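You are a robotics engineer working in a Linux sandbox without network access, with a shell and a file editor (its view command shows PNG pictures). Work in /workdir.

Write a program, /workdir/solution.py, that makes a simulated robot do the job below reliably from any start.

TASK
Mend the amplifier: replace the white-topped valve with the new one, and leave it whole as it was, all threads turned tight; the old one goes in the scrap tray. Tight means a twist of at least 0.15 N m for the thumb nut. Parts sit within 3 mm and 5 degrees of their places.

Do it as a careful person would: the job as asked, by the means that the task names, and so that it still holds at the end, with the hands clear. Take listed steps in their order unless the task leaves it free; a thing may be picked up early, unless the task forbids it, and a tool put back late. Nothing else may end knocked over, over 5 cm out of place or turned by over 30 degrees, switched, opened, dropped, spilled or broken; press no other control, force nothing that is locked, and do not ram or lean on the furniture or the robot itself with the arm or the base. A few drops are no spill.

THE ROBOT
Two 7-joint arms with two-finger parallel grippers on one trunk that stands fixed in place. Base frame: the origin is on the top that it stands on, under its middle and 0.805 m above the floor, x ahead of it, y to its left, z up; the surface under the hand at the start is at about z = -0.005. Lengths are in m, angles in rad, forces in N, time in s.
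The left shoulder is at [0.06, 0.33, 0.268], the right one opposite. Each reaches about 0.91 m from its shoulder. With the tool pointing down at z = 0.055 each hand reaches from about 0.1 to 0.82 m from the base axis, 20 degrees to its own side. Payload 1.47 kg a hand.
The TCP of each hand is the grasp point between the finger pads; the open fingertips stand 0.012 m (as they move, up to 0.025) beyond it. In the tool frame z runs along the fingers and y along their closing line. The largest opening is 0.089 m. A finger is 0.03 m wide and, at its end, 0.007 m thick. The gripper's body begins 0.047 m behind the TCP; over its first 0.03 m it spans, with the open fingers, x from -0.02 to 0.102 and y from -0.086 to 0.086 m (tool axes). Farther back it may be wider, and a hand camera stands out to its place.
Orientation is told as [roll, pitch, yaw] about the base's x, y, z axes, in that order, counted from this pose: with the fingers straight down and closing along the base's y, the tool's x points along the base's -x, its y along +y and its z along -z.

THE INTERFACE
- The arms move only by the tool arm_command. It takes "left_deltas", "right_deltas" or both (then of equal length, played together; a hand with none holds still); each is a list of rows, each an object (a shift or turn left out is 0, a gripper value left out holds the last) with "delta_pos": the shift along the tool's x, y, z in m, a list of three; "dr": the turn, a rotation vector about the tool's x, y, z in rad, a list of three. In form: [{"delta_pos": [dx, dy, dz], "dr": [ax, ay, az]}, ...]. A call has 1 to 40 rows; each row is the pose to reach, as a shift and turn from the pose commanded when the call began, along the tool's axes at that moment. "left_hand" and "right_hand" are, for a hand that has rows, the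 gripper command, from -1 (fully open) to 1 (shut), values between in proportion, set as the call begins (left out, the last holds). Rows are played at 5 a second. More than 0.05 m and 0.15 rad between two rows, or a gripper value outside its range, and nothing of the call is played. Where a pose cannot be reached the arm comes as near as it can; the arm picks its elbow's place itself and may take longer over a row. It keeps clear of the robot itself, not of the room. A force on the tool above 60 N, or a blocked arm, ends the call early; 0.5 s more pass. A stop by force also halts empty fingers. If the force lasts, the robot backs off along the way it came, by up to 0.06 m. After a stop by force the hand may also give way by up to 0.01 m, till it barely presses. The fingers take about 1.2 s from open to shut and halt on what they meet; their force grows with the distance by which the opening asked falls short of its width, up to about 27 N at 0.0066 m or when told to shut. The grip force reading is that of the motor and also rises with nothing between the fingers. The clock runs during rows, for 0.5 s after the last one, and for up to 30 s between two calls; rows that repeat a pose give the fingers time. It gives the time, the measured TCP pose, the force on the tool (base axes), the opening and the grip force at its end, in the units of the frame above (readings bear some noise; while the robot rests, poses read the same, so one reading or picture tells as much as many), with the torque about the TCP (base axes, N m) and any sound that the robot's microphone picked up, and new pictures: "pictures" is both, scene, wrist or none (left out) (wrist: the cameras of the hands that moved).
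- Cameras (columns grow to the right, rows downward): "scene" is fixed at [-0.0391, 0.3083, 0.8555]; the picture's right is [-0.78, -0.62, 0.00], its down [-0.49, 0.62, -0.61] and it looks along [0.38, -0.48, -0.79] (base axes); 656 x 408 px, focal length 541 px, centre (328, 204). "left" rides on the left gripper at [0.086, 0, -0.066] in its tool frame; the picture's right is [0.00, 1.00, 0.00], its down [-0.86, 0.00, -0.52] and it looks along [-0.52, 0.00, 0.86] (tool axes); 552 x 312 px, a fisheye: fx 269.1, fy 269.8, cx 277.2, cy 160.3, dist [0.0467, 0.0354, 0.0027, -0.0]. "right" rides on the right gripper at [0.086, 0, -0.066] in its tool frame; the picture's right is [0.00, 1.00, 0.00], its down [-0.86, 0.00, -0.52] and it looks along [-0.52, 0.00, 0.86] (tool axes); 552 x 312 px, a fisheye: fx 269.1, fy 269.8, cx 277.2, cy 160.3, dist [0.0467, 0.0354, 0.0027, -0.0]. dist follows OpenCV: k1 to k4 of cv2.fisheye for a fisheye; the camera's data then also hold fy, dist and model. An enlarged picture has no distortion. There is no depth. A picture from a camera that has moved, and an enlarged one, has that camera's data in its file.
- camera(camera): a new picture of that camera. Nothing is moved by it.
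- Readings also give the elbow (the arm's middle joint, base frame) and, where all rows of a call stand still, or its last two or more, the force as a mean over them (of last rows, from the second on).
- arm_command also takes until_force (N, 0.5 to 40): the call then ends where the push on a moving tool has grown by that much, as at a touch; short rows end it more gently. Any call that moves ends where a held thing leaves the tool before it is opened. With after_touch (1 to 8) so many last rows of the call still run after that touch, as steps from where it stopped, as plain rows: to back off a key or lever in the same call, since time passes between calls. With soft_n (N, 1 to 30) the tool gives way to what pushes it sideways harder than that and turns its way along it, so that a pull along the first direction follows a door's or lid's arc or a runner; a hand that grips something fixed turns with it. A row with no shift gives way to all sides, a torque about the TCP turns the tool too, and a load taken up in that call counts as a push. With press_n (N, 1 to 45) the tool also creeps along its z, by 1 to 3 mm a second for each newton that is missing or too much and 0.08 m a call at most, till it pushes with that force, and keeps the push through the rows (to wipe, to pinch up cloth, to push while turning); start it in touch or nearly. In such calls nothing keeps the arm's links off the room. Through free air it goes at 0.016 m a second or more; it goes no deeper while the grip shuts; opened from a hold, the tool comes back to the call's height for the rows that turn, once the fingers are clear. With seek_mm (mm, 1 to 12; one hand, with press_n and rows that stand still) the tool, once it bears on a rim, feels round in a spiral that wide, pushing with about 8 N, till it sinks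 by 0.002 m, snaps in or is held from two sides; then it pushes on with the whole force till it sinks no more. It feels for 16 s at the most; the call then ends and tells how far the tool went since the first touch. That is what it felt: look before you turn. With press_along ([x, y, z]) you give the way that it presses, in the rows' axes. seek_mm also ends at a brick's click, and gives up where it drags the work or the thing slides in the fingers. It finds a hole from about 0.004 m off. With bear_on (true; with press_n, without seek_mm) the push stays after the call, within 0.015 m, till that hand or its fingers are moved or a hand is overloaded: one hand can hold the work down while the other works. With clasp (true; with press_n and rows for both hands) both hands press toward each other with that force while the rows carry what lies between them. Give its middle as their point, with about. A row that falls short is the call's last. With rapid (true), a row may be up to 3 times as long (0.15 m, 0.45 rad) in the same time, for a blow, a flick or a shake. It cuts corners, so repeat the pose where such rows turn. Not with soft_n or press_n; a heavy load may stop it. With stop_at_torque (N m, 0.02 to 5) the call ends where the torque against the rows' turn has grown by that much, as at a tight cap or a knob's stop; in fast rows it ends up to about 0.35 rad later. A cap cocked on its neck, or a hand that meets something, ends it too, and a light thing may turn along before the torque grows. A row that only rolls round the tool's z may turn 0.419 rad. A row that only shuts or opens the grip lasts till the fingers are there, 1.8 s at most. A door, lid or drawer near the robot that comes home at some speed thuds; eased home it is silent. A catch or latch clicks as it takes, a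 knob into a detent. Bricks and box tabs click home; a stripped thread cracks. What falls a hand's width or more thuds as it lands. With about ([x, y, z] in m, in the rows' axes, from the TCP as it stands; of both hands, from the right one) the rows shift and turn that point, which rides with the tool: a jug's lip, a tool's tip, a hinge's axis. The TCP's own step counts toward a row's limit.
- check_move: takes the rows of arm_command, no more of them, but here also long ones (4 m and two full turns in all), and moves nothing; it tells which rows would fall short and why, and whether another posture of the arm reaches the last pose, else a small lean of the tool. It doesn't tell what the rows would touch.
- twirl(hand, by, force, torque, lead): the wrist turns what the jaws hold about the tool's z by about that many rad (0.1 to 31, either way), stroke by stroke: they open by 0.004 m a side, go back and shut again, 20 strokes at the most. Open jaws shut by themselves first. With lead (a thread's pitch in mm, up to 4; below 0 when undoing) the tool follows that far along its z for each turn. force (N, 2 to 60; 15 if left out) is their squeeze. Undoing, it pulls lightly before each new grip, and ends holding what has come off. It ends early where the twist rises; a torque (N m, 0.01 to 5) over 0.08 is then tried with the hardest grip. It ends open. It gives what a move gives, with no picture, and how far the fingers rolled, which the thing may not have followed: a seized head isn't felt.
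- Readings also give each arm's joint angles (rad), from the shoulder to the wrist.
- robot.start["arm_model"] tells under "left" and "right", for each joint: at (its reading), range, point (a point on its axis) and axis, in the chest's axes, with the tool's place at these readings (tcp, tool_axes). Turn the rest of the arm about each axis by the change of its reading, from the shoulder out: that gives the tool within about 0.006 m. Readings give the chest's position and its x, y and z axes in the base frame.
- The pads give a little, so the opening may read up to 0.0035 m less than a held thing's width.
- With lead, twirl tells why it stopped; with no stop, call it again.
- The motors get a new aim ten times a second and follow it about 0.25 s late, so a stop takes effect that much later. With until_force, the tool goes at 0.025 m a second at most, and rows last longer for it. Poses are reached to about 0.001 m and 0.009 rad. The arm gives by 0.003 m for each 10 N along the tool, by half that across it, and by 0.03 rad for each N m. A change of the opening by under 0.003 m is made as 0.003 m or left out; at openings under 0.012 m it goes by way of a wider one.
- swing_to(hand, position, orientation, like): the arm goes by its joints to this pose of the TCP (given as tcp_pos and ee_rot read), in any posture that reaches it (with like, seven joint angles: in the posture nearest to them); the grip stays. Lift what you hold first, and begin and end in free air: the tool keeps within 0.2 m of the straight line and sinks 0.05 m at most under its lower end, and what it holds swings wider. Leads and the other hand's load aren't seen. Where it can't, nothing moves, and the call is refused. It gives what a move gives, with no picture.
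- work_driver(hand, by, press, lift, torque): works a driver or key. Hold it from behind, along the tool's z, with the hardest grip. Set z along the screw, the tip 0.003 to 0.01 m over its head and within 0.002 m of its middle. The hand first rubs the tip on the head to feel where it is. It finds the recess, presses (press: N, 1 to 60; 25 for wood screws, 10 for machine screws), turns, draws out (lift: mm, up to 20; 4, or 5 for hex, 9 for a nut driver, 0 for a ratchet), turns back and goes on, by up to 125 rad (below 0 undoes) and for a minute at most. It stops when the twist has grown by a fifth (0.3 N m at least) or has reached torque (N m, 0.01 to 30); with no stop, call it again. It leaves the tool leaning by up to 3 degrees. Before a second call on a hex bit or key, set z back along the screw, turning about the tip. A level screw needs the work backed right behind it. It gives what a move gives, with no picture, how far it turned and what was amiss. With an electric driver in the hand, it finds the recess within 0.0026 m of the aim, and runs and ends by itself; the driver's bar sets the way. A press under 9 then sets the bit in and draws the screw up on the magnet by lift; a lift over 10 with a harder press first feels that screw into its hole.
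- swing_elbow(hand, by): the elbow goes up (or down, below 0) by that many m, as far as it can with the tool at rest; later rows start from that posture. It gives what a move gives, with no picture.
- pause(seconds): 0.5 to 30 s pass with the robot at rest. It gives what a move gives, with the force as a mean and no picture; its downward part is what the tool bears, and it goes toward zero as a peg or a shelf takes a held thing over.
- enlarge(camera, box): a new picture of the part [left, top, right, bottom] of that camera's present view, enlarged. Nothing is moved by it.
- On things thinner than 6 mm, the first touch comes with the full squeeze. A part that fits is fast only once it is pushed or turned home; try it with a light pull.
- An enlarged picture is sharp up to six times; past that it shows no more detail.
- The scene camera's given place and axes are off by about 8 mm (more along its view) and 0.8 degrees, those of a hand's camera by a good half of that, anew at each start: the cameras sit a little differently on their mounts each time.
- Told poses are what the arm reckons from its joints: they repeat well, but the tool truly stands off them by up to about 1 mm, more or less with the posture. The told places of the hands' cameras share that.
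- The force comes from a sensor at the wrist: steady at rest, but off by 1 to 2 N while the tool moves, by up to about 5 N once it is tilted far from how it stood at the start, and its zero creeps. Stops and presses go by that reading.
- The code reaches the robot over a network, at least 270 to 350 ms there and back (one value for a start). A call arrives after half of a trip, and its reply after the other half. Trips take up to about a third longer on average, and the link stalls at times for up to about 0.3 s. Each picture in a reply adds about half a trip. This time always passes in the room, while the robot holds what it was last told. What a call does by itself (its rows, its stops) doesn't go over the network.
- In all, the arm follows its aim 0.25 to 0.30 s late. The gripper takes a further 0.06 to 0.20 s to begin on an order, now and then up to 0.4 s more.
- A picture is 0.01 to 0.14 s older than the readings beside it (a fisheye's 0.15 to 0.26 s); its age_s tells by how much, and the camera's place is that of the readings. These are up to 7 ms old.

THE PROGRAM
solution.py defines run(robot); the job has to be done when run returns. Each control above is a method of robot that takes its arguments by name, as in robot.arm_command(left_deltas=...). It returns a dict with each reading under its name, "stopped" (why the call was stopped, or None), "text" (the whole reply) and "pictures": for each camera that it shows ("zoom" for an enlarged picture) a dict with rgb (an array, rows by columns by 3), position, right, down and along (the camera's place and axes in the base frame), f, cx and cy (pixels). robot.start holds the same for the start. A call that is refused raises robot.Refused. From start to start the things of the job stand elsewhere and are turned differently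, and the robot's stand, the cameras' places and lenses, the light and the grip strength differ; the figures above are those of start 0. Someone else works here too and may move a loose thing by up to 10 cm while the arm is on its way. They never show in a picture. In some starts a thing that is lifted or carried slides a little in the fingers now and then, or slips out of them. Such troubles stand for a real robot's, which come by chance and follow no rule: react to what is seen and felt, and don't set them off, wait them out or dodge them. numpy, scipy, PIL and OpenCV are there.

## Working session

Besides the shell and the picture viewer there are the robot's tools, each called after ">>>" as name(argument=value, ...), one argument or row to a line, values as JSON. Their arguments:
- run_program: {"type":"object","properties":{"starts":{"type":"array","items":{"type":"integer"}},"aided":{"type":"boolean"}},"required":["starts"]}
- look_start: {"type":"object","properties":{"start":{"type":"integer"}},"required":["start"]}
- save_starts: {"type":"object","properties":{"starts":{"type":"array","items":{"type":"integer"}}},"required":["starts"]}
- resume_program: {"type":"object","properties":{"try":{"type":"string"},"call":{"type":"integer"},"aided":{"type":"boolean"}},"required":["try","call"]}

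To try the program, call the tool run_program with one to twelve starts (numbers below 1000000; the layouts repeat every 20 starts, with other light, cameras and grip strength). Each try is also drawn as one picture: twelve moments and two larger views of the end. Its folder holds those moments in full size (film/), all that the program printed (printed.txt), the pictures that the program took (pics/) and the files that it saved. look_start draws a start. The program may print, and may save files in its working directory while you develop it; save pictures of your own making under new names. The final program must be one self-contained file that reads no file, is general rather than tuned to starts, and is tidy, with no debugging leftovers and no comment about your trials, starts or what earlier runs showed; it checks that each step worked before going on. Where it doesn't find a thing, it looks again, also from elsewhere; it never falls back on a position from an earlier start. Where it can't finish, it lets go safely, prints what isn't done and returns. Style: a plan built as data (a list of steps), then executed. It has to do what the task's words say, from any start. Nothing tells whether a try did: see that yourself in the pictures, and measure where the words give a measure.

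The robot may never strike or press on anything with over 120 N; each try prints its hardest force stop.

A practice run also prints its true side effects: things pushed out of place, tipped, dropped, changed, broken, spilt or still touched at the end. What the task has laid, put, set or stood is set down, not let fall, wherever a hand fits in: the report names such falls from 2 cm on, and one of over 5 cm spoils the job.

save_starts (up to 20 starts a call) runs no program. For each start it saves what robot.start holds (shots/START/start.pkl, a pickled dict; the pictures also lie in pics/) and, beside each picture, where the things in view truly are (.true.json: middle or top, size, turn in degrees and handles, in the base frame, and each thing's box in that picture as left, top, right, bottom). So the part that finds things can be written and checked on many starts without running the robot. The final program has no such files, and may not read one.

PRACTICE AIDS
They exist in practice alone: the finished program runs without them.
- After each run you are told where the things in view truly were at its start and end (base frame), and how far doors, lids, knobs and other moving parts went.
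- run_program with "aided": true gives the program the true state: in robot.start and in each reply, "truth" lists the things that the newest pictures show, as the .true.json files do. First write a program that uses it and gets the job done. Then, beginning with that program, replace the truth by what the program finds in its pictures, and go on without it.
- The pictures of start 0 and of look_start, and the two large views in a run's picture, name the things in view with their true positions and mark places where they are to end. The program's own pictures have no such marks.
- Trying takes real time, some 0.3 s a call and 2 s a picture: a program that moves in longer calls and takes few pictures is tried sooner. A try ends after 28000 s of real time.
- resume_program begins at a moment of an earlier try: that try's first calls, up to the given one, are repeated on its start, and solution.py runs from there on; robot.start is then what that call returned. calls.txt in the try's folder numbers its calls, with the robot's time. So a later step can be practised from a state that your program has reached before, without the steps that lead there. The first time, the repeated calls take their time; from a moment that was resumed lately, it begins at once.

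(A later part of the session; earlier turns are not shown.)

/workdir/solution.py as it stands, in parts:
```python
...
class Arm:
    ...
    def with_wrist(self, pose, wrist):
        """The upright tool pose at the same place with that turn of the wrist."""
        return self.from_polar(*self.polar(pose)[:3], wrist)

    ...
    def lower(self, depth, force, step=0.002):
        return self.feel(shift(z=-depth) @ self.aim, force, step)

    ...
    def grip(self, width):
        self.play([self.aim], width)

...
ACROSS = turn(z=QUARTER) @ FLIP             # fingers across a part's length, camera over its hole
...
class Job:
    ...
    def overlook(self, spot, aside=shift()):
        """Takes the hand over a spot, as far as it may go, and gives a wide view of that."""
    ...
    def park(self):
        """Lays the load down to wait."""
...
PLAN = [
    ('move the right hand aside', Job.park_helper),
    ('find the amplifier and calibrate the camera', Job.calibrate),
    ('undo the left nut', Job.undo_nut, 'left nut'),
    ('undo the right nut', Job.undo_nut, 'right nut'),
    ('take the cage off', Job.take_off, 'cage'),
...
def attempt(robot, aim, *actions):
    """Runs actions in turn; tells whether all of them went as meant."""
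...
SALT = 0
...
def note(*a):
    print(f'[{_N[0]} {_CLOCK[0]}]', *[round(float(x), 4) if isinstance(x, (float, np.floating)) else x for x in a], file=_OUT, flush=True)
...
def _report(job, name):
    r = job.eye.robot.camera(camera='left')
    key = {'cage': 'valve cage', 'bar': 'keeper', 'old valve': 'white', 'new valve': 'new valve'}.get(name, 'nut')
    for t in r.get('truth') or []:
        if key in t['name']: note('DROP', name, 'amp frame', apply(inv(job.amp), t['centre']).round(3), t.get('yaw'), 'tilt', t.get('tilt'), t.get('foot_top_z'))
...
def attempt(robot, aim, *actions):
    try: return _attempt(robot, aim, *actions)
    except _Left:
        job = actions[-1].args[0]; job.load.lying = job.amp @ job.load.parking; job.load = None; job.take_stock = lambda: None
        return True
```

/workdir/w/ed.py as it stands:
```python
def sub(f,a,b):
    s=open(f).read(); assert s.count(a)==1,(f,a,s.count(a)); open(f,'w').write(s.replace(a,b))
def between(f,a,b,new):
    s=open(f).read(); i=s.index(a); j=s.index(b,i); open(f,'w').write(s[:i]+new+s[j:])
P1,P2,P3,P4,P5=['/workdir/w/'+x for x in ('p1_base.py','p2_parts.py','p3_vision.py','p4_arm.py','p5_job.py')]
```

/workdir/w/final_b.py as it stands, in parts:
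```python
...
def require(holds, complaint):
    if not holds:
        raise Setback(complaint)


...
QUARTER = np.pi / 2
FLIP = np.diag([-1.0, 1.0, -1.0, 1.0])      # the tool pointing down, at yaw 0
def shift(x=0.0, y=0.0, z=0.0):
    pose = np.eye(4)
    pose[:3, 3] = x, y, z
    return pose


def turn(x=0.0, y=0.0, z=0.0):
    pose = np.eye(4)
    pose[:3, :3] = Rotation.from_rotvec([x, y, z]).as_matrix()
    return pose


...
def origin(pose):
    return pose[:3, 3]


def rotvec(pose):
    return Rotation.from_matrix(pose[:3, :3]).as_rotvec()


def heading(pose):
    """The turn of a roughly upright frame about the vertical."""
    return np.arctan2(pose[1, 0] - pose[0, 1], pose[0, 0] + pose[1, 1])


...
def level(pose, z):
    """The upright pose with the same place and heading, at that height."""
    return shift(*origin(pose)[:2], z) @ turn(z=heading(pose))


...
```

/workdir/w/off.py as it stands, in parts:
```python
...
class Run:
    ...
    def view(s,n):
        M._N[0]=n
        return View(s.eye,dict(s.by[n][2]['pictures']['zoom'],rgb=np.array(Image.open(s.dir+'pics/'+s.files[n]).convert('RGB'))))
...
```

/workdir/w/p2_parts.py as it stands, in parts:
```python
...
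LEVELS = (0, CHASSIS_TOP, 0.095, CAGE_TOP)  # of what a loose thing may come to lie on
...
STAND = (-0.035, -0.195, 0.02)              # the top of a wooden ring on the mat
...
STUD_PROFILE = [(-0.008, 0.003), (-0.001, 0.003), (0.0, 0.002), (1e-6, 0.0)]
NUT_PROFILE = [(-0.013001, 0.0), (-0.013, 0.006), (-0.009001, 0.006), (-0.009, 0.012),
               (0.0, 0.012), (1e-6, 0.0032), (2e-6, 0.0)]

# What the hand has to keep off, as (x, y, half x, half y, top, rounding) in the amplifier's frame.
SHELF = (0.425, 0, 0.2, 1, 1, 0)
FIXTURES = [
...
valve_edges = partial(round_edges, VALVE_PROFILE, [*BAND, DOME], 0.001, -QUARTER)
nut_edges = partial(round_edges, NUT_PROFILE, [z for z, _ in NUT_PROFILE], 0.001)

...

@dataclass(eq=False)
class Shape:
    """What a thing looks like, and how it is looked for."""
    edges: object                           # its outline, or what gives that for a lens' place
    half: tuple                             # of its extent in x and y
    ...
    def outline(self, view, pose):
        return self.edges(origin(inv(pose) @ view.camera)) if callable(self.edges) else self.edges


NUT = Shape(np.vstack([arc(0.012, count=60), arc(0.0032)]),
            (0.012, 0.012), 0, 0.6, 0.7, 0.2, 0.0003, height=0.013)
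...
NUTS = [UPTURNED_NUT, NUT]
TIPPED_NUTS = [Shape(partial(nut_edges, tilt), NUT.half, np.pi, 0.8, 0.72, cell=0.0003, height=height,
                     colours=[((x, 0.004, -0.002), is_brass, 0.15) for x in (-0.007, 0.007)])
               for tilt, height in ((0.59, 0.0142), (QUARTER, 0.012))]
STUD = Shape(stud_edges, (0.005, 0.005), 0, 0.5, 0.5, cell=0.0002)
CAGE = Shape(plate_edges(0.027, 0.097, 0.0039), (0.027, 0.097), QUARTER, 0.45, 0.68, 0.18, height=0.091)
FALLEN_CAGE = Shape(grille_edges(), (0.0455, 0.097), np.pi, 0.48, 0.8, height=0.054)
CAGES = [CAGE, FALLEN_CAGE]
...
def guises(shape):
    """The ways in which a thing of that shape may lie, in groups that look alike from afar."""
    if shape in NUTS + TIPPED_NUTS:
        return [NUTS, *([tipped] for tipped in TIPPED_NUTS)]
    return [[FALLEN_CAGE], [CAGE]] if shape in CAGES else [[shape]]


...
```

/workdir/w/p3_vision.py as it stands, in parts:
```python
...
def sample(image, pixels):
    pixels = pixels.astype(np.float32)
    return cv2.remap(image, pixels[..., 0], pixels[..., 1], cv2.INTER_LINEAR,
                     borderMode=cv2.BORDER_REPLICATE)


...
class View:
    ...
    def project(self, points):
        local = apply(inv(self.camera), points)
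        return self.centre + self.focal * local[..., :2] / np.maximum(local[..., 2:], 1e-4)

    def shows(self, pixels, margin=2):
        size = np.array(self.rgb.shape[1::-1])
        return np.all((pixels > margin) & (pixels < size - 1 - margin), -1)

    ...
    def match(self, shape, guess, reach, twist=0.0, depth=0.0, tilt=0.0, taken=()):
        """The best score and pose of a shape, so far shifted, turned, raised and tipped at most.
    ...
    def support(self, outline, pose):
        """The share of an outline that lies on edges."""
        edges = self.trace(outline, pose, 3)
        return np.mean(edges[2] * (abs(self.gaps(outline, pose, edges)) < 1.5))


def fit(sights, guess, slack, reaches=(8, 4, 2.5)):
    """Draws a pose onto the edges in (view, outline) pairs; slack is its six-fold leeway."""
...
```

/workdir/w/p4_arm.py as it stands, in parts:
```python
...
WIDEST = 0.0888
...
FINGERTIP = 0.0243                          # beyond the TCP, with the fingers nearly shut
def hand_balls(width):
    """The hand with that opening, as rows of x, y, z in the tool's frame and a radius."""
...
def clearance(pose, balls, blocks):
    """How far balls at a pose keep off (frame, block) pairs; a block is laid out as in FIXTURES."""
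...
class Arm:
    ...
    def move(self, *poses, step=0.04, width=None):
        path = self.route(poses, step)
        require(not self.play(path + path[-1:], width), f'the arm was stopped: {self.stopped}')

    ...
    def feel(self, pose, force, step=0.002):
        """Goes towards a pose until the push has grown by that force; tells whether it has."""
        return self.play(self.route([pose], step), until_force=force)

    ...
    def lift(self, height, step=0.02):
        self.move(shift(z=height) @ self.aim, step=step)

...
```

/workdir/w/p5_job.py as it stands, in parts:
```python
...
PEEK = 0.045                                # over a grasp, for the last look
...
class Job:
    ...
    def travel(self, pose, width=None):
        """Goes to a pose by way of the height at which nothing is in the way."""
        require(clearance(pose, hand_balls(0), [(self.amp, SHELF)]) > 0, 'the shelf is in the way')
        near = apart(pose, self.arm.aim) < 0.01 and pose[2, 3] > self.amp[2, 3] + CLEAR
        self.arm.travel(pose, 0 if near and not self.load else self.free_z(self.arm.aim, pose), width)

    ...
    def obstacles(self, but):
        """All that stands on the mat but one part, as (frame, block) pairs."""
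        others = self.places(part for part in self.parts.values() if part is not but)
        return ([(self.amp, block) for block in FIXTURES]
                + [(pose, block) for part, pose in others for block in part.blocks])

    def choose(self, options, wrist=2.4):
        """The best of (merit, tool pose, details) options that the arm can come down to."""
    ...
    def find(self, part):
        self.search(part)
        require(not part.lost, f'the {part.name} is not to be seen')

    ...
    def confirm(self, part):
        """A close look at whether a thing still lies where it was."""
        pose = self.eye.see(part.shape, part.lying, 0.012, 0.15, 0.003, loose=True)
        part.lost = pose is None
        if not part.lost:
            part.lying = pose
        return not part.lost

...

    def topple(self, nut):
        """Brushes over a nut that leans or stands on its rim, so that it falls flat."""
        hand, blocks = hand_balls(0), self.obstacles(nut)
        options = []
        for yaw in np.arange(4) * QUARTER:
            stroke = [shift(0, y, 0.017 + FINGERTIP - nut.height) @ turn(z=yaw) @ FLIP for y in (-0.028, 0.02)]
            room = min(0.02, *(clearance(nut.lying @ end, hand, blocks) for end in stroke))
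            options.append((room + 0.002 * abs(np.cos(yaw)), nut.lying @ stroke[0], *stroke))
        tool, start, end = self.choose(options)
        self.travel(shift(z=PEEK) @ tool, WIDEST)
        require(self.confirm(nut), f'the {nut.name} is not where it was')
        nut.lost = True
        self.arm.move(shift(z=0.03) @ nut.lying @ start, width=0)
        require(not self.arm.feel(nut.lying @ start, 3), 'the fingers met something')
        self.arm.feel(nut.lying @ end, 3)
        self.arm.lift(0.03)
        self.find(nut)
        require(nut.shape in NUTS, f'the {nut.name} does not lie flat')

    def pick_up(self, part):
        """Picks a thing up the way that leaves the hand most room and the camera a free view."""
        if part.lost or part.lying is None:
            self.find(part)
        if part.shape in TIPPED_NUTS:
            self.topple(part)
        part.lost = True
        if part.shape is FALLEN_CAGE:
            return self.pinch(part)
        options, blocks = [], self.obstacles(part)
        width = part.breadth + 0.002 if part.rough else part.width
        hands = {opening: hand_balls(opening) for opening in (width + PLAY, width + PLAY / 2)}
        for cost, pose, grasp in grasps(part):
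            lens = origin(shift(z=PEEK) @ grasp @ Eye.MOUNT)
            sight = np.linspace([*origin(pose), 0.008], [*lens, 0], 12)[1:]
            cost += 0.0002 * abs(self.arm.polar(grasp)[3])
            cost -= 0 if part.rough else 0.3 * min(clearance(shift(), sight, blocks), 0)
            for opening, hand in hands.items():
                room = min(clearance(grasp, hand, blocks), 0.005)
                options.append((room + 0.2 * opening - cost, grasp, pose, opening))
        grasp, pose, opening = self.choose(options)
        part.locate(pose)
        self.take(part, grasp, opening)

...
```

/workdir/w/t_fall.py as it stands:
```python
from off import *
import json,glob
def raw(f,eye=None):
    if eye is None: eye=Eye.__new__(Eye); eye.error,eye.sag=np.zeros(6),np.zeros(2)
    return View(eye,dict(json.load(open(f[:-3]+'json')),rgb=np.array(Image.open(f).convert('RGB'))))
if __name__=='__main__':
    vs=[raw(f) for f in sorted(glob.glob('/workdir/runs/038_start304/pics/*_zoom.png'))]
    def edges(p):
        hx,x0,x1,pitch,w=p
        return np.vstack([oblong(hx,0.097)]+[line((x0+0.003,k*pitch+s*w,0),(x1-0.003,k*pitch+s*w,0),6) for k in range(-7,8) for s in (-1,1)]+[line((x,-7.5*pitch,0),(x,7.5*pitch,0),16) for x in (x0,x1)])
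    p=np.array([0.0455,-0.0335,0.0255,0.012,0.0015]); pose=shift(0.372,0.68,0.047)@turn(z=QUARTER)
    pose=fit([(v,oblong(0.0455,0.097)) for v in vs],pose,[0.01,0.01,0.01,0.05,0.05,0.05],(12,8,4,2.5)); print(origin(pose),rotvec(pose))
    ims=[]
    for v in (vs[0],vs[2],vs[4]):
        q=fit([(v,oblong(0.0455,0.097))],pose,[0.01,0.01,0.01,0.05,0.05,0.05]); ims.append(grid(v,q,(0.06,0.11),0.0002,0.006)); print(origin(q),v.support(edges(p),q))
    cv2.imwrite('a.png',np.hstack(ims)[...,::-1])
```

View /workdir/w/a.png

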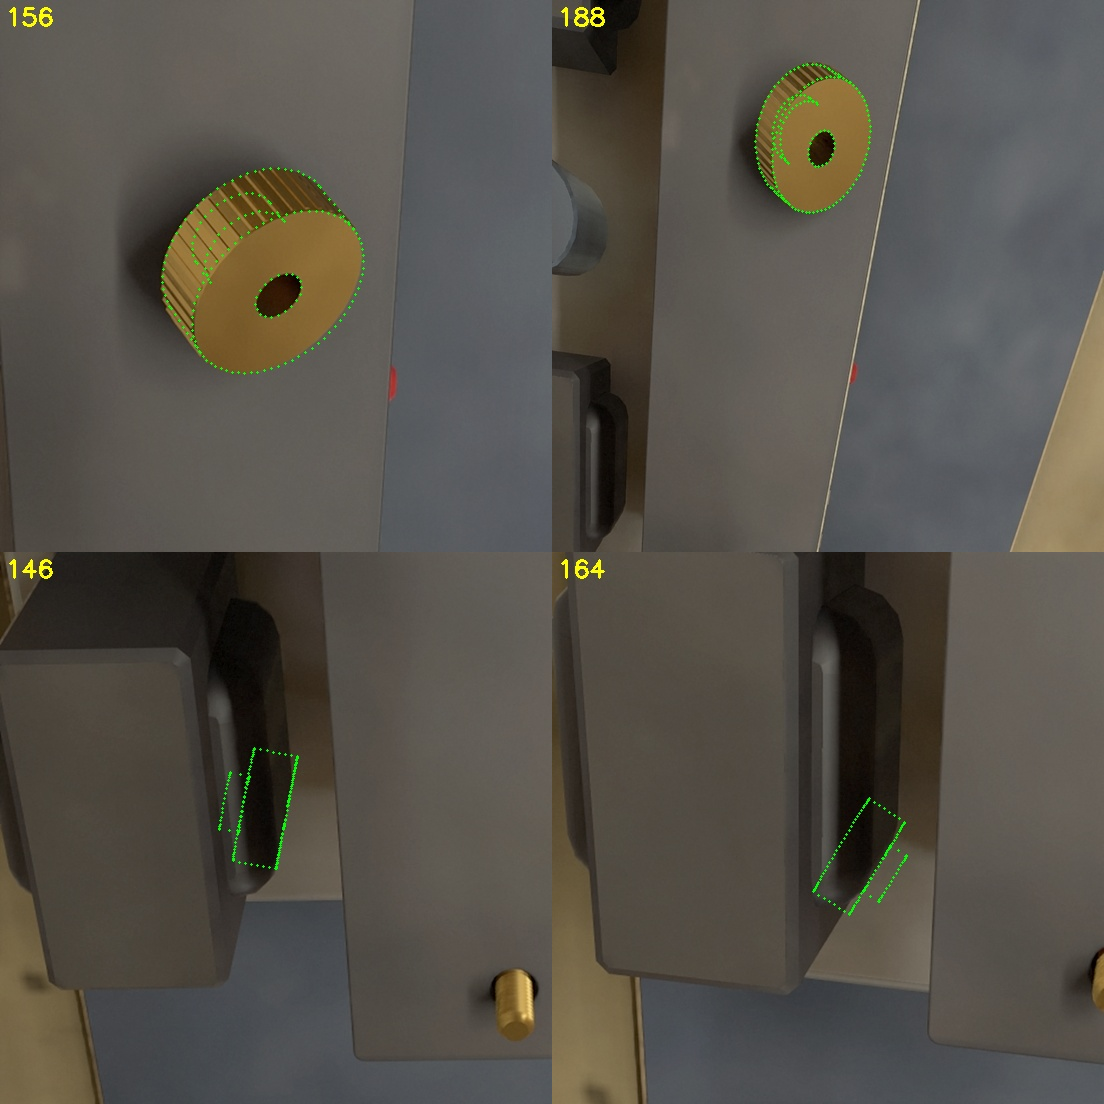

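```bash
cd /workdir/w && cat > /tmp/e.py <<'EOF'
import sys; sys.path.insert(0,'/workdir/w')
from ed import *
between(P2,"NUT_PROFILE = [","\n# What the hand has","KNOB_PROFILE = [(-0.009001, 0.0), (-0.009, 0.012), (0.0, 0.012), (1e-6, 0.0032), (2e-6, 0.0)]\n")
sub(P2,"nut_edges = partial(round_edges, NUT_PROFILE, [z for z, _ in NUT_PROFILE], 0.001)","tipped_nut_edges = partial(round_edges, KNOB_PROFILE, [0.0, 1e-6], 0.001, 0.59)")
between(P2,"TIPPED_NUTS = [","STUD = Shape(",'''TIPPED_NUT = Shape(tipped_nut_edges, NUT.half, np.pi, 0.85, 0.75, cell=0.0003, height=0.0135,
                   colours=[((x, 0, 0), is_brass, 0.15) for x in (-0.007, 0.007)])
''')
between(P2,"    if shape in NUTS + TIPPED_NUTS:","\n\n@dataclass(eq=False)\nclass Part",'''    if shape in (*NUTS, TIPPED_NUT):
        return [NUTS, [TIPPED_NUT]]
    return [[FALLEN_CAGE], [CAGE]] if shape in CAGES else [[shape]]
''')
sub(P5,'''        if part.shape in TIPPED_NUTS:
            self.topple(part)
''','''        if part.shape is TIPPED_NUT:
            self.topple(part)
''')
between(P5,"    def topple(","    def pick_up(",'''    def topple(self, nut):
        """Brushes over a nut that leans on its rim, so that it falls flat."""
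        hand, blocks = hand_balls(0), self.obstacles(nut)
        options, nut.lost = [], True
        for yaw in np.arange(4) * QUARTER:
            stroke = [shift(0, y, FINGERTIP + 0.003) @ turn(z=yaw) @ FLIP for y in (-0.028, 0.02)]
            room = min(0.02, *(clearance(nut.lying @ end, hand, blocks) for end in stroke))
            options.append((room + 0.002 * abs(np.cos(yaw)), nut.lying @ stroke[0], *stroke))
        tool, start, end = self.choose(options)
        self.travel(shift(z=PEEK) @ tool, WIDEST)
        require(self.confirm(nut), f'the {nut.name} is not where it was')
        nut.lost = True
        self.arm.move(shift(z=0.03) @ nut.lying @ start, width=0)
        require(not self.arm.feel(nut.lying @ start, 3), 'the fingers met something')
        self.arm.feel(nut.lying @ end, 3)
        self.arm.lift(0.03)
        self.find(nut)
        require(nut.shape in NUTS, f'the {nut.name} does not lie flat')

''')
EOF
python3 /tmp/e.py
cat > t_tip2.py <<'EOF'
from t_tip import *
r=Run('051_start361'); p=np.array([0.323,0.0042,0.1516])
plain=Shape(TIPPED_NUT.edges,NUT.half,np.pi,0.85,0.75,cell=0.0003)
wide=[n for n in r.zooms if r.view(n).focal<340]
taken=[shift(0.453,0.272,0.017),r.amp@shift(*STAND)]
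for n in wide[:9]:
    v=r.view(n); out=[]
    for fl in LEVELS:
        for sh in (TIPPED_NUT,plain):
            s,g=v.match(sh,level(v.tool,r.amp[2,3]+fl+0.0135),0.15,np.pi,taken=taken); d=norm(v.project(origin(g))-v.project(p))
            out.append('%.2f%s'%(s,'*' if d<12 else ' '))
    print(n,v.shows(v.project(p),15),out)
for n in (156,188,262,302):
    v=r.view(n); s,g=v.match(TIPPED_NUT,shift(*p),0.02,np.pi); o=TIPPED_NUT.outline(v,g); g=fit([(v,o)],g,[.008,.008,.02,0,0,.06]); print(n,round(s,2),v.support(o,g),origin(g),heading(g))
EOF
python3 t_tip2.py
```

```text
140 True ['0.80*', '0.52 ', '0.82*', '0.59 ', '0.92*', '0.62*', '1.12*', '0.82*']
220 True ['0.79 ', '0.64 ', '0.78*', '0.49 ', '1.01 ', '0.71 ', '0.99*', '0.70 ']
244 True ['0.80*', '0.53 ', '0.93*', '0.63*', '1.04*', '0.74*', '1.16*', '0.86*']
308 False ['0.81 ', '0.51 ', '0.70 ', '0.63 ', '0.79 ', '0.64 ', '0.79 ', '0.49 ']
318 False ['0.61 ', '0.46 ', '0.83 ', '0.68 ', '0.81 ', '0.55 ', '0.82 ', '0.52 ']
321 False ['0.59 ', '0.45 ', '0.82 ', '0.67 ', '0.81 ', '0.55 ', '0.82 ', '0.52 ']
326 False ['0.82 ', '0.52 ', '0.72 ', '0.46 ', '0.79 ', '0.70 ', '0.76 ', '0.56 ']
329 False ['0.82 ', '0.52 ', '0.72 ', '0.46 ', '0.77 ', '0.72 ', '0.77 ', '0.57 ']
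357 False ['0.82 ', '0.54 ', '0.76 ', '0.51 ', '0.85 ', '0.66 ', '0.90 ', '0.62 ']
156 1.14 0.65176874 [0.323  0.0043 0.1517] -2.452441751622104
188 1.2 0.8125 [0.323  0.0041 0.1515] -2.370624522022389
262 1.25 0.75 [0.3228 0.0041 0.1517] -2.4291372343233966
302 1.25 0.875 [0.3233 0.0043 0.1516] -2.427616424075941
```

```bash
cd /workdir/w && cat > t_tip3.py <<'EOF'
from t_tip import *
r=Run('051_start361'); p=np.array([0.323,0.0042,0.1516])
for tilt,h,rad in [(0.59,0.009,0.012),(0.59,0.0085,0.012),(0.59,0.0095,0.012),(0.59,0.009,0.0122),(0.62,0.009,0.012),(0.56,0.009,0.012)]:
  prof=[(-h-1e-6, 0.0), (-h, rad), (0.0, 0.012), (1e-6, 0.0032), (2e-6, 0.0)]
  sh=Shape(partial(round_edges,prof,[0.0,1e-6],0.001,tilt),NUT.half,np.pi,0.85,0.75,cell=0.0003); out=[]
  for n in (156,188,262,302):
    v=r.view(n); g=shift(*p)@turn(z=-2.43); o=sh.outline(v,g); a=fit([(v,o)],g,[.008,.008,.02,0,0,.06]); b=fit([(v,o)],g,[.008,.008,.02,0.1,0.1,.06]); out.append((round(v.support(o,a),2),round(v.support(o,b),2),rotvec(inv(g)@b).round(2).tolist()))
  print(tilt,h,rad,out)
EOF
python3 t_tip3.py | sed 's/np.float32//g'
```

```text
0.59 0.009 0.012 [((0.67), (0.86), [0.05, 0.01, 0.0]), ((0.83), (0.97), [0.05, 0.02, 0.01]), ((0.74), (0.94), [0.05, 0.01, 0.0]), ((0.88), (0.93), [0.04, 0.01, 0.0])]
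0.59 0.0085 0.012 [((0.63), (0.91), [0.06, 0.0, -0.0]), ((0.74), (1.0), [0.07, 0.02, 0.0]), ((0.76), (0.96), [0.06, -0.0, 0.0]), ((0.77), (0.91), [0.05, -0.0, -0.0])]
0.59 0.0095 0.012 [((0.63), (0.7), [0.05, 0.01, 0.0]), ((0.88), (0.94), [0.04, 0.02, 0.01]), ((0.79), (0.92), [0.04, 0.02, 0.01]), ((0.85), (0.92), [0.03, 0.02, 0.01])]
0.59 0.009 0.0122 [((0.68), (0.9), [0.04, 0.01, 0.01]), ((0.93), (0.98), [0.04, 0.01, 0.01]), ((0.8), (0.98), [0.04, 0.01, 0.01]), ((0.85), (0.94), [0.04, 0.01, 0.0])]
0.62 0.009 0.012 [((0.83), (0.87), [0.02, 0.01, 0.0]), ((0.96), (0.98), [0.02, 0.02, 0.01]), ((0.94), (0.93), [0.02, 0.01, 0.0]), ((0.93), (0.92), [0.02, 0.01, 0.0])]
0.56 0.009 0.012 [((0.59), (0.85), [0.08, 0.01, 0.0]), ((0.74), (0.97), [0.08, 0.02, 0.01]), ((0.66), (0.94), [0.08, 0.01, 0.01]), ((0.72), (0.93), [0.07, 0.01, 0.0])]
```

```bash
cd /workdir && sed -i 's/\[0.0, 1e-6\], 0.001, 0.59)/[0.0, 1e-6], 0.001, 0.64)/' w/p2_parts.py && python3 w/build.py run="050_start361:undo the right:135:right nut" stop="take the bar off" && cat > w/tip3.py <<'EOF'

def _try(job, *a):
    return any(attempt(job.eye.robot, 'test', *([job.recover] if k else []), partial(*a)) for k in range(4))
def _tip_test(job):
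    nut, arm = job.parts['right nut'], job.arm
    seed = int(abs(job.eye.error[0]) * 1e9) + SALT; rng = np.random.default_rng(seed)
    for n in range(ROUNDS):
        if not _try(job, job.pick_up_straight, nut): raise SystemExit
        note('ROUND', n, nut.shape is NUT)
        spot = level(job.amp @ shift(rng.uniform(-0.04, 0.06), rng.uniform(0.18, 0.3)), job.amp[2, 3] + 0.014)
        tool = arm.with_wrist(spot @ FLIP, rng.uniform(-2, 2)); spot = tool @ inv(ACROSS)
        job.travel(shift(z=0.03) @ spot @ inv(job.held))
        arm.move(shift(z=0.015) @ spot @ turn(x=-0.62) @ inv(job.held)); arm.lower(0.03, 2); arm.grip(0.05); arm.lift(0.08)
        job.load, nut.lying, nut.lost = None, spot, True
        job.overlook(spot); note('TIPPED'); _report(job, 'nut')
    if _try(job, job.pick_up_straight, nut): note('LAST', nut.shape is NUT); job.park()
    raise SystemExit
ROUNDS = 3
PLAN[4] = ('take the cage off', _tip_test)
EOF
cat w/tip3.py >> solution.py
```

```text
resume 050_start361 call 135 0.0
1732 lines
```

>>> resume_program(
  try="046_start361",
  call=135,
  aided=true,
)

```text
start 361: the program ran to its end; ended at 1180 s after 440 calls; force stops 0; side effects: none; picture: runs/052_start361/film.png
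truly, at the start (base frame, m): valve cage middle [0.335, 0.024, 0.093], turned -96.0 degrees; preamp valve middle [0.34, 0.068, 0.077], turned -96.0 degrees; mains valve middle [0.33, -0.02, 0.081], turned -96.0 degrees; new valve middle [0.298, -0.14, 0.015], turned 52.0 degrees; thumb nut middle [0.344, 0.105, 0.145], turned -96.0 degrees; thumb nut middle [0.326, -0.058, 0.145], turned -96.0 degrees; white-topped valve middle [0.335, 0.024, 0.084], turned -96.0 degrees; scrap tray top [0.316, -0.281, 0.008], turned -96.0 degrees; amplifier middle [0.365, 0.02, 0.077], turned -96.0 degrees; amplifier leaflet middle [0.55, -0.135, 0.139], turned -103.0 degrees; amplifier board middle [0.319, 0.016, 0.01], turned -96.0 degrees; scrap tray middle [0.316, -0.281, 0.017], turned -96.0 degrees; open wax tin middle [0.38, -0.424, 0.005], turned -96.0 degrees; bench tuner switch middle [0.572, 0.274, 0.04], turned to -0.0 degrees (shut 0.0, open 50.0); felt polishing block middle [0.221, -0.406, 0.013], turned -96.0 degrees; polishing cloth middle [0.548, -0.43, -0.001], its own corners [[0.498, -0.365, -0.004], [0.495, -0.372, -0.002], [0.499, -0.372, 0.0], [0.507, -0.368, 0.0]], 28% lying open
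truly, at the end (base frame, m): valve cage middle [0.335, 0.023, 0.093], turned -96.0 degrees; preamp valve middle [0.34, 0.068, 0.077], turned -96.0 degrees; mains valve middle [0.33, -0.02, 0.081], turned -96.0 degrees; new valve middle [0.298, -0.14, 0.015], turned 52.0 degrees; thumb nut middle [0.404, 0.286, 0.011], turned -28.0 degrees; thumb nut middle [0.4, 0.236, 0.011], turned 61.0 degrees; white-topped valve middle [0.335, 0.024, 0.084], turned -96.0 degrees; scrap tray top [0.316, -0.281, 0.008], turned -96.0 degrees; bench tuner switch middle [0.572, 0.274, 0.04], turned to -0.0 degrees (shut 0.0, open 50.0); battery tester test button middle [0.611, 0.417, 0.037], slid to -0.0 (shut 0.0, open 0.004); amplifier middle [0.365, 0.02, 0.077], turned -96.0 degrees; amplifier board middle [0.319, 0.016, 0.01], turned -96.0 degrees; battery tester middle [0.65, 0.451, 0.06], turned -96.0 degrees; nut blank middle [0.532, 0.565, 0.001], turned -96.0 degrees; felt polishing block middle [0.221, -0.406, 0.013], turned -96.0 degrees; height gauge switch middle [0.663, 0.621, 0.113], turned to -0.0 degrees (shut 0.0, open 50.0)
truly, parts that move: bench tuner switch turns from 0 (shut) to 50 (open) degrees: -0 at the start, -0 to -0 on the way, -0 at the end; battery tester test button slides from 0 (shut) to 4 (open) mm: -0 at the start, -0 to -0 on the way, -0 at the end; height gauge switch turns from 0 (shut) to 50 (open) degrees: -0 at the start, -0 to -0 on the way, -0 at the end
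Setback while trying to undo the right nut: something is in the way of the right nut
Setback while trying to take the cage off: something stood in the way
Setback while trying to take the cage off: what was held slipped out
Setback while trying to test: the fingers met something
Setback while trying to test: something is in the way of the right nut
Setback while trying to test: the fingers met something
Setback while trying to test: the fingers met something
calls 575 clock 1179.9 wall 913 cpu 36
```

```bash
cd /workdir && grep -v "search\|check" runs/052_start361/notes.txt | cut -c1-200 | head -90
```

```text
[137 329.1]    . l [ 0.3318 -0.0052  0.2026] e [-0.1  0.1  0. ] [0. 0. 4.] w 0.0099 F [-0.2  0.  -0.1] T [-0.01 -0.03  0.  ] q [ 0.6 -0.1  0.3  2.2  0.   1.   1.2]  
[138 330.4] ===== undo the right nut
[139 336.3]    . l [0.3413 0.0428 0.2746] e [0.5 0.1 0.2] [ 4.  1. -3.] w 0.0888 F [0.1 0.5 0.2] T [-0.06  0.01  0.  ] q [ 0.7 -0.3  0.1  2.2  0.   1.2 -0.9]  
[142 336.3] see (0.012, 0.012) 0.3462 [-0.79 -1.09 -5.74] [  0.  -0. -68.] [0.3281 0.0096 0.1072]
[144 336.3] see (0.012, 0.012) 0.8819 [ 0.19 -0.09  0.54] [-0.  0. 91.] [0.323  0.0041 0.1524]
[145 336.3] chose 0.0188 [ 0.3908 -0.8951  0.1797  1.6163  0.     -0.    ]
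[146 353.3]    . l [0.3045 0.0249 0.2249] e [-0.  -0.2  0.2] [ 4. -2. -4.] w 0.0888 F [-0.4  0.2  0. ] T [-0.02 -0.06  0.  ] q [ 0.4 -0.3  0.5  2.3  0.1  1.1  1.5]  
[147 353.3] see (0.012, 0.012) 0.8734 [-0.22 -0.46 -0.51] [ 0.  0. 21.] [0.3229 0.0046 0.1519]
[148 355.9]    . l [0.3038 0.0253 0.209 ] e [-0.1  0.1 -0.2] [-3.  0. -3.] w 0.0088 F [0.  0.2 0.6] T [-0.03 -0.01  0.  ] q [ 0.4 -0.3  0.5  2.4  0.1  1.   1.5]  
[149 359.8]    . l [0.3042 0.0252 0.1791] e [ 0.3  0.  -0.1] [-3.  0. -3.] w 0.0 F [-0.5  0.2  0.1] T [-0.03 -0.07  0.01] q [ 0.4 -0.2  0.5  2.4  0.1  0.9  1.5] {'until_force': 3} 
[150 365.5]    . l [ 0.3368 -0.0103  0.1789] e [ 0.4 -0.1 -0.3] [-3.  0. -3.] w 0.0 F [-0.4  0.1  0.3] T [-0.01 -0.06 -0.01] q [ 0.4 -0.1  0.5  2.2  0.   0.9  1.6] {'until_force': 3} 
[151 367.0]    . l [ 0.3361 -0.0105  0.2093] e [-0.3 -0.3  0.1] [-4. -1. -3.] w 0.0 F [-0.3  0.1 -0.2] T [-0.01 -0.04 -0.01] q [ 0.4 -0.1  0.5  2.2  0.1  1.   1.6]  
[152 373.4]    . l [0.332  0.0529 0.2746] e [0.3 0.3 0.2] [-2.  0. -4.] w 0.0888 F [-0.5 -0.1 -0.1] T [ 0.02 -0.09 -0.01] q [ 0.6 -0.3  0.2  2.2  0.1  1.2 -1. ]  
[155 373.4] see (0.012, 0.012) 0.175 [-0.11  0.16 -2.2 ] [0. 0. 0.] [0.3315 0.0011 0.1102]
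[156 373.4] see (0.012, 0.012) 1.0 [ 4.23  2.88 38.9 ] [-0. -0.  0.] [ 0.3301 -0.0038  0.1513]
[157 373.4] chose 0.0109 [ 0.4293 -0.8906  0.1663 -0.2523 -0.      0.    ]
[158 382.4]    . l [ 0.3304 -0.0037  0.2112] e [ 0.3  0.1 -0.1] [-0.  5. -8.] w 0.058 F [-0.6  0.4  0. ] T [-0.05 -0.1   0.  ] q [ 0.5 -0.1  0.3  2.2  0.   1.  -0.3]  
[159 382.4] see (0.012, 0.012) 1.0 [-0.09  0.45 -0.11] [-0. -0.  0.] [ 0.3299 -0.0034  0.1512]
[160 384.4]    . l [ 0.3296 -0.0029  0.2015] e [-0.3  0.5  0.3] [-0.  5. -8.] w 0.058 F [-0.3  0.   0.2] T [ 0.   -0.05  0.  ] q [ 0.5 -0.1  0.3  2.2  0.   1.  -0.3]  
[161 386.1]    . l [ 0.3297 -0.0028  0.2016] e [-0.2  0.6  0.4] [-0.  5. -8.] w 0.0379 F [-0.3  0.2  0.1] T [-0.03 -0.05  0.  ] q [ 0.5 -0.1  0.3  2.2  0.   1.  -0.3]  
[162 388.5]    . l [ 0.3301 -0.0034  0.1698] e [ 0.2  0.  -0.4] [ 2.  6. -8.] w 0.0379 F [-0.2  0.2  0.3] T [-0.02 -0.06  0.  ] q [ 0.5 -0.1  0.3  2.3  0.   0.9 -0.3] {'until_force': 5} 
[163 390.2]    . l [ 0.3302 -0.003   0.1665] e [0.3 0.4 0.3] [-0.  5. -8.] w 0.0379 F [-0.4  0.4  0.3] T [-0.07 -0.07  0.  ] q [ 0.5 -0.1  0.3  2.3  0.   0.9 -0.3] {'until_force': 3} 
[164 391.5]    . l [ 0.3302 -0.003   0.1666] e [0.3 0.4 0.4] [-0.  5. -8.] w 0.0379 F [-0.4  0.6  0. ] T [-0.09 -0.07 -0.01] q [ 0.5 -0.1  0.3  2.3  0.   0.9 -0.3]  
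[165 392.8]    . l [ 0.3292 -0.0036  0.1665] e [-0.5  0.1  0.3] [ 4.  1. -3.] w 0.0379 F [-0.2  0.3  0.1] T [-0.05 -0.04 -0.01] q [ 0.5 -0.1  0.3  2.3  0.   0.9 -0.3]  
[166 394.1]    . l [ 0.3298 -0.0029  0.1665] e [-0.3  0.7  0.3] [-1. -5. -3.] w 0.0379 F [-0.4  0.3  0.2] T [-0.06 -0.06 -0.01] q [ 0.5 -0.1  0.3  2.3  0.   0.9 -0.3]  
[167 395.4]    . l [ 0.3301 -0.0038  0.1661] e [-0.   0.1 -0.1] [ 0.  3. -2.] w 0.0379 F [-0.4  0.6  0.2] T [-0.09 -0.06  0.  ] q [ 0.5 -0.1  0.3  2.3  0.   0.9 -0.3]  
[168 397.1]    . l [ 0.3301 -0.0038  0.1661] e [-0.   0.1 -0.1] [ 0.  3. -2.] w 0.0232 F [-0.1  1.   0.3] T [-0.15 -0.02 -0.01] q [ 0.5 -0.1  0.3  2.3  0.   0.9 -0.3]  
[169 398.9]    . l [ 0.3298 -0.0039  0.1911] e [-0.3 -0.  -0.1] [ 0.  3. -2.] w 0.0232 F [-0.5 -0.1 -0.3] T [ 0.   -0.08  0.  ] q [ 0.5 -0.1  0.3  2.2  0.   1.  -0.3] {'until_force': 12} 
[170 398.9] chose 0.006 [ 0.3982 -0.1952  0.0324 -1.4846  0.     -0.    ]
[171 402.8]    . l [0.4514 0.252  0.1472] e [ 0.7 -0.8 -0.2] [ 3. -2. -1.] w 0.0232 F [-0.1  0.2 -0.3] T [-0.03 -0.04  0.  ] q [ 0.3 -0.1 -0.1  2.4 -0.   0.8 -1.5]  
[172 407.1]    . l [0.4516 0.2521 0.0627] e [ 0.9 -0.7  0.3] [ 3. -2. -1.] w 0.0232 F [-0.2  0.5 -0.3] T [-0.08 -0.04  0.  ] q [ 0.3  0.1 -0.1  2.5  0.   0.6 -1.5] {'until_force': 6} 
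[174 408.5] see (0.012, 0.012) 0.8775 [ 0.01  0.76 -0.71] [ 0. -2.  0.] [0.4517 0.2529 0.0469]
[174 408.5] held right nut [ 0.16  0.76 -0.39] [-1. -3.  0.]
[175 410.4]    . l [0.451  0.2507 0.0577] e [ 0.5 -1.3 -0.1] [ 1. -5. -1.] w 0.0232 F [-0.5  0.1 -0.2] T [-0.01 -0.08  0.01] q [ 0.3  0.1 -0.1  2.5  0.   0.6 -1.5]  
[176 413.5]    . l [0.4519 0.2511 0.0409] e [ 1.4 -0.9 23.1] [ 1. -5. -1.] w 0.0232 F [ 0.  -0.2  1.4] T [-0.02 -0.04  0.  ] q [ 0.3  0.1 -0.1  2.5  0.   0.5 -1.5] {'until_force': 3} ["stopped in row 
[176 413.5] SETBACK undo the right nut something is in the way of the right nut
[178 422.3]    . l [0.4522 0.2517 0.2033] e [0.3 0.6 0.5] [-4.  8.  0.] w 0.0232 F [-0.3  0.3 -0.5] T [-0.04 -0.04  0.  ] q [ 0.3 -0.2 -0.1  2.3 -0.   1.  -1.5] {'until_force': 13.4} 
[180 423.7] chose 0.004 [ 0.3583 -0.207   0.0328 -1.473   0.0017  0.0024]
[181 426.3]    . l [0.4112 0.2565 0.1473] e [ 0.4  0.1 -0.5] [ 2. -3. -1.] w 0.0232 F [-0.2  0.2  0. ] T [-0.02 -0.03  0.  ] q [ 0.3 -0.3 -0.1  2.6 -0.   0.8 -1.4]  
[182 430.7]    . l [0.4111 0.2566 0.062 ] e [ 0.3  0.2 -0.8] [ 2. -3. -1.] w 0.0232 F [-0.2  0.1  0. ] T [-0.01 -0.04  0.  ] q [ 0.3 -0.  -0.1  2.6 -0.   0.5 -1.5] {'until_force': 6} 
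[184 432.1] see (0.012, 0.012) 0.8908 [0.11 0.2  0.27] [ 5. -0. -0.] [0.4114 0.2577 0.047 ]
[184 432.1] held right nut [-0.04 -0.05  0.06] [ 4. -0.  0.]
[185 434.2]    . l [0.4112 0.2567 0.0571] e [ 0.4  0.2 -0.6] [ 6. -4. -1.] w 0.0232 F [-0.1  0.1 -0.3] T [ 0.   -0.01  0.  ] q [ 0.3 -0.  -0.1  2.6 -0.   0.5 -1.5]  
[186 438.0]    . l [0.4116 0.2566 0.0322] e [ 0.8  0.1 14.5] [ 6. -4. -1.] w 0.0232 F [ 0.  -0.1  0.6] T [0.02 0.   0.01] q [ 0.3  0.1 -0.1  2.7  0.   0.4 -1.5] {'until_force': 3} ["stopped in row 14 
[187 439.6]    . l [0.4116 0.2566 0.0322] e [0. 0. 0.] [-0.  0. -0.] w 0.0379 F [-0.1  0.3 -0.1] T [-0.04 -0.02  0.01] q [ 0.3  0.1 -0.1  2.7  0.   0.4 -1.5]  
[188 441.0]    . l [0.4111 0.2569 0.0721] e [-0.5  0.3 -0.1] [ 0. -0.  0.] w 0.0379 F [-0.1  0.2 -0.3] T [-0.02 -0.01  0.01] q [ 0.3 -0.1 -0.1  2.6 -0.   0.6 -1.5]  
[188 441.0] ===== take the cage off
[189 441.0] chose 0.0126 [ 0.3584 -0.2048  0.0324  0.0958  0.      0.    ]
[190 447.1]    . l [0.4103 0.2575 0.1436] e [-0.7  0.4 -0.1] [-4.  2. -1.] w 0.058 F [-0.4  0.3  0.2] T [-0.04 -0.06  0.01] q [ 0.1 -0.3  0.1  2.6  0.1  0.8  0.1]  
[191 450.9]    . l [0.4108 0.2576 0.0775] e [-0.2  0.5  0.1] [-4.  2. -1.] w 0.058 F [-0.2  0.4 -0.2] T [-0.06 -0.03  0.01] q [ 0.1 -0.1  0.2  2.6  0.   0.6  0.1] {'until_force': 6} 
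[193 452.3] see (0.012, 0.012) 1.0 [ 0.53 -0.63 -0.27] [-0. -0.  0.] [0.4116 0.2576 0.0171]
[194 454.2]    . l [0.411  0.2573 0.0674] e [-0.6 -0.3  0.3] [-4.  2. -1.] w 0.058 F [-0.1 -0.1  0.1] T [ 0.02 -0.03  0.  ] q [ 0.1 -0.1  0.2  2.6  0.   0.6  0.1]  
[195 455.6]    . l [0.411  0.2573 0.0675] e [-0.6 -0.3  0.4] [-4.  2. -1.] w 0.0379 F [-0.2  0.  -0.3] T [ 0.   -0.04  0.  ] q [ 0.1 -0.1  0.2  2.6  0.   0.6  0.1]  
[196 458.1]    . l [0.4114 0.2578 0.0362] e [-0.2  0.2  0.1] [-4.  2. -1.] w 0.0379 F [-0.4  0.2 -0.1] T [-0.03 -0.06  0.  ] q [ 0.1  0.   0.1  2.7 -0.   0.4  0.1] {'until_force': 5} 
[197 459.8]    . l [0.4119 0.2579 0.0325] e [0.3 0.3 0.4] [-4.  0. -1.] w 0.0379 F [-0.3  0.1  0.1] T [-0.01 -0.05  0.01] q [ 0.1  0.1  0.1  2.7 -0.   0.4  0.1] {'until_force': 3} 
[198 461.1]    . l [0.4118 0.2579 0.0324] e [0.2 0.3 0.3] [-4.  0. -1.] w 0.0379 F [-0.3  0.4  0.2] T [-0.05 -0.05  0.01] q [ 0.1  0.1  0.1  2.7 -0.   0.4  0.1]  
[199 462.4]    . l [0.4118 0.2579 0.0324] e [0.2 0.5 0.3] [-6.  1. -1.] w 0.0379 F [-0.3  0.2  0.2] T [-0.03 -0.05  0.01] q [ 0.1  0.1  0.1  2.7 -0.   0.4  0.1]  
[200 464.1]    . l [0.4118 0.2579 0.0324] e [0.2 0.5 0.3] [-6.  1. -1.] w 0.0232 F [-0.4  0.3  0.2] T [-0.04 -0.07  0.01] q [ 0.1  0.1  0.1  2.7 -0.   0.4  0.1]  
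[201 465.9]    . l [0.4114 0.2577 0.0575] e [-0.2  0.3  0.4] [-6.  1. -1.] w 0.0232 F [-0.4  0.3 -0.7] T [-0.04 -0.07  0.  ] q [ 0.1 -0.   0.2  2.6  0.   0.5  0.1] {'until_force': 12} 
[201 465.9] ROUND 0 True
[202 469.5]    . l [0.3989 0.2738 0.1474] e [-0.2  1.  -0. ] [-3.  0. -2.] w 0.0232 F [-0.4  0.3 -0.5] T [-0.05 -0.06  0.  ] q [ 0.2 -0.3  0.   2.6  0.   0.8 -0.6]  
[203 473.8]    . l [0.3985 0.2736 0.0633] e [-0.6  0.8 -0.1] [-1.  1.  0.] w 0.0232 F [-0.3  0.4 -0.2] T [-0.06 -0.05  0.  ] q [ 0.2 -0.1  0.   2.7  0.   0.5 -0.6] {'until_force': 6} 
[205 477.2]    . l [0.393  0.28   0.0454] e [-0.1  0.9 -0.2] [-5.  3. -2.] w 0.0232 F [-0.3  0.  -0.1] T [ 0.02 -0.02  0.02] q [ 0.5 -0.1 -0.4  2.8  1.8  0.4 -2.4]  
[206 479.7]    . l [0.3928 0.2794 0.0336] e [-0.3  0.3 18. ] [-4.  4. -2.] w 0.0232 F [-0.8  0.2  0.7] T [ 0.   -0.06  0.02] q [ 0.5 -0.  -0.4  2.8  1.8  0.4 -2.5] {'until_force': 2} ["stopped in row 
[207 481.4]    . l [0.3929 0.2794 0.0335] e [ 0.1  0.  -0.1] [ 0.  0. -0.] w 0.05 F [-0.1  0.3  0.2] T [-0.02 -0.01  0.  ] q [ 0.5 -0.  -0.4  2.8  1.8  0.4 -2.5]  
[208 483.2]    . l [0.3928 0.2793 0.1136] e [ 0.  -0.1  0. ] [-1. -1. -0.] w 0.05 F [-0.3  0.3  0. ] T [-0.03 -0.05  0.  ] q [ 0.3 -0.4 -0.3  3.   1.1  0.3 -1.7]  
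[209 486.5]    . l [0.3726 0.3145 0.2741] e [-0.9  0.4 -0.3] [-2. -4. -2.] w 0.0888 F [-0.3  0.3 -0.2] T [-0.04 -0.06  0.  ] q [-0.2 -0.6  0.2  2.4  0.1  1.3 -1. ]  
[210 486.5] TIPPED
[211 486.5] DROP nut amp frame [0.09  0.26  0.007] -132.0 tilt 0 [0.004, 0.017]
[211 486.5] DROP nut amp frame [0.043 0.248 0.007] -64.0 tilt 0 [0.004, 0.017]
[211 486.5] DROP nut amp frame [ 0.137  0.559 -0.003] -96.0 tilt 0 [-0.005, 0.007]
[212 489.4]    . l [0.3725 0.3144 0.2741] e [-1.   0.3 -0.3] [-2. -4. -2.] w 0.0888 F [-0.1  0.5 -0.3] T [-0.07 -0.02  0.  ] q [-0.2 -0.6  0.2  2.4  0.1  1.3 -1. ]  
[215 489.4] see (0.012, 0.012) 0.4333 [-0.02 -0.25  4.23] [0. 0. 0.] [0.4064 0.266  0.0216]
[216 489.4] see (0.012, 0.012) 1.0 [-0.03 -0.24  0.55] [-0. -0. -0.] [0.4064 0.266  0.0179]
[217 489.4] chose 0.0126 [ 0.3522 -0.1828  0.0329  0.0134  0.     -0.    ]
[218 496.8]    . l [0.4058 0.2655 0.1435] e [-0.6 -0.5 -0.2] [ 2. -0. -2.] w 0.058 F [-0.2  0.2  0. ] T [-0.03 -0.03  0.  ] q [-0.3 -0.3  0.5  2.6  0.2  0.8 -0.1]  
[219 500.4]    . l [0.4064 0.266  0.0778] e [-0.   0.  -0.1] [ 2. -0. -2.] w 0.058 F [ 0.1  0.1 -0.1] T [-0.01  0.01 -0.01] q [-0.3 -0.1  0.5  2.7  0.1  0.6 -0.1] {'until_force': 6} 
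[221 501.8] see (0.012, 0.012) 1.0 [ 0.39  1.1  -0.87] [-0. -0. -0.] [0.4054 0.2665 0.0171]
[222 503.8]    . l [0.4052 0.266  0.0673] e [-0.2 -0.5  0.2] [ 2. -2. -2.] w 0.058 F [-0.3  0.4  0. ] T [-0.05 -0.05  0.  ] q [-0.3 -0.1  0.5  2.7  0.1  0.6 -0. ]  
[223 505.4]    . l [0.405  0.2661 0.0671] e [-0.4 -0.4  0. ] [ 2. -0. -2.] w 0.0379 F [-0.3  0.   0. ] T [-0.01 -0.06  0.  ] q [-0.3 -0.1  0.5  2.7  0.1  0.6 -0. ]  
[224 507.9]    . l [0.4053 0.2665 0.036 ] e [-0.1 -0.  -0.1] [ 2. -0. -2.] w 0.0379 F [ 0.3 -0.1  0.1] T [0.02 0.03 0.  ] q [-0.3  0.   0.5  2.7 -0.   0.4  0. ] {'until_force': 5} 
[225 509.6]    . l [0.4054 0.2666 0.0324] e [-0.   0.1  0.3] [ 2. -0. -2.] w 0.0379 F [-0.5  0.   0. ] T [-0.01 -0.09  0.  ] q [-0.3  0.   0.5  2.7 -0.   0.4  0. ] {'until_force': 3} 
[226 510.8]    . l [0.4054 0.2665 0.0324] e [-0.  -0.   0.3] [ 2. -0. -2.] w 0.0379 F [-0.4  0.2  0.1] T [-0.03 -0.08  0.  ] q [-0.3  0.   0.5  2.7 -0.   0.4  0. ]  
[227 512.6]    . l [0.4055 0.2665 0.0324] e [ 0.1 -0.   0.3] [ 2. -0. -2.] w 0.0228 F [-0.6  0.   0.2] T [-0.01 -0.1   0.  ] q [-0.3  0.   0.5  2.7 -0.   0.4  0. ]  
[228 514.4]    . l [0.4051 0.266  0.0571] e [-0.3 -0.5  0. ] [ 2. -0. -2.] w 0.0228 F [ 0.   0.1 -0.6] T [-0.01 -0.01 -0.01] q [-0.3 -0.1  0.5  2.7  0.   0.5 -0. ] {'until_force': 12} 
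[228 514.4] ROUND 1 True
[229 518.9]    . l [0.394  0.2184 0.1476] e [-0.9 -0.   0.2] [-3. -2. -0.] w 0.0228 F [-0.3  0.1 -0.1] T [ 0.   -0.04  0.  ] q [-0.5 -0.4  0.8  2.6  0.4  0.9  1.2]  
[230 523.2]    . l [0.394  0.218  0.0633] e [-0.9 -0.4 -0.1] [-3. -2. -0.] w 0.0228 F [-0.1  0.   0. ] T [ 0.01 -0.01  0.01] q [-0.7 -0.1  1.   2.7  0.2  0.5  1.3] {'until_force': 6} 
[232 526.7]    . l [0.3941 0.2196 0.0464] e [2.6 9.2 0.8] [-63.  18.  19.] w 0.0228 F [ 5.5 17.8  9.7] T [-2.32  0.64  0.12] q [-1.2 -0.4  1.8  2.6 -0.3  0.6  2.1]  
[233 528.4]    . l [0.3941 0.2222 0.042 ] e [ 2.6 11.8 26.4] [-72.  19.  20.] w 0.0228 F [0.1 3.4 0.4] T [-0.35  0.03 -0.06] q [-1.2 -0.4  1.8  2.6 -0.3  0.6  2.1] {'until_force': 2} ["stopped in row 
```

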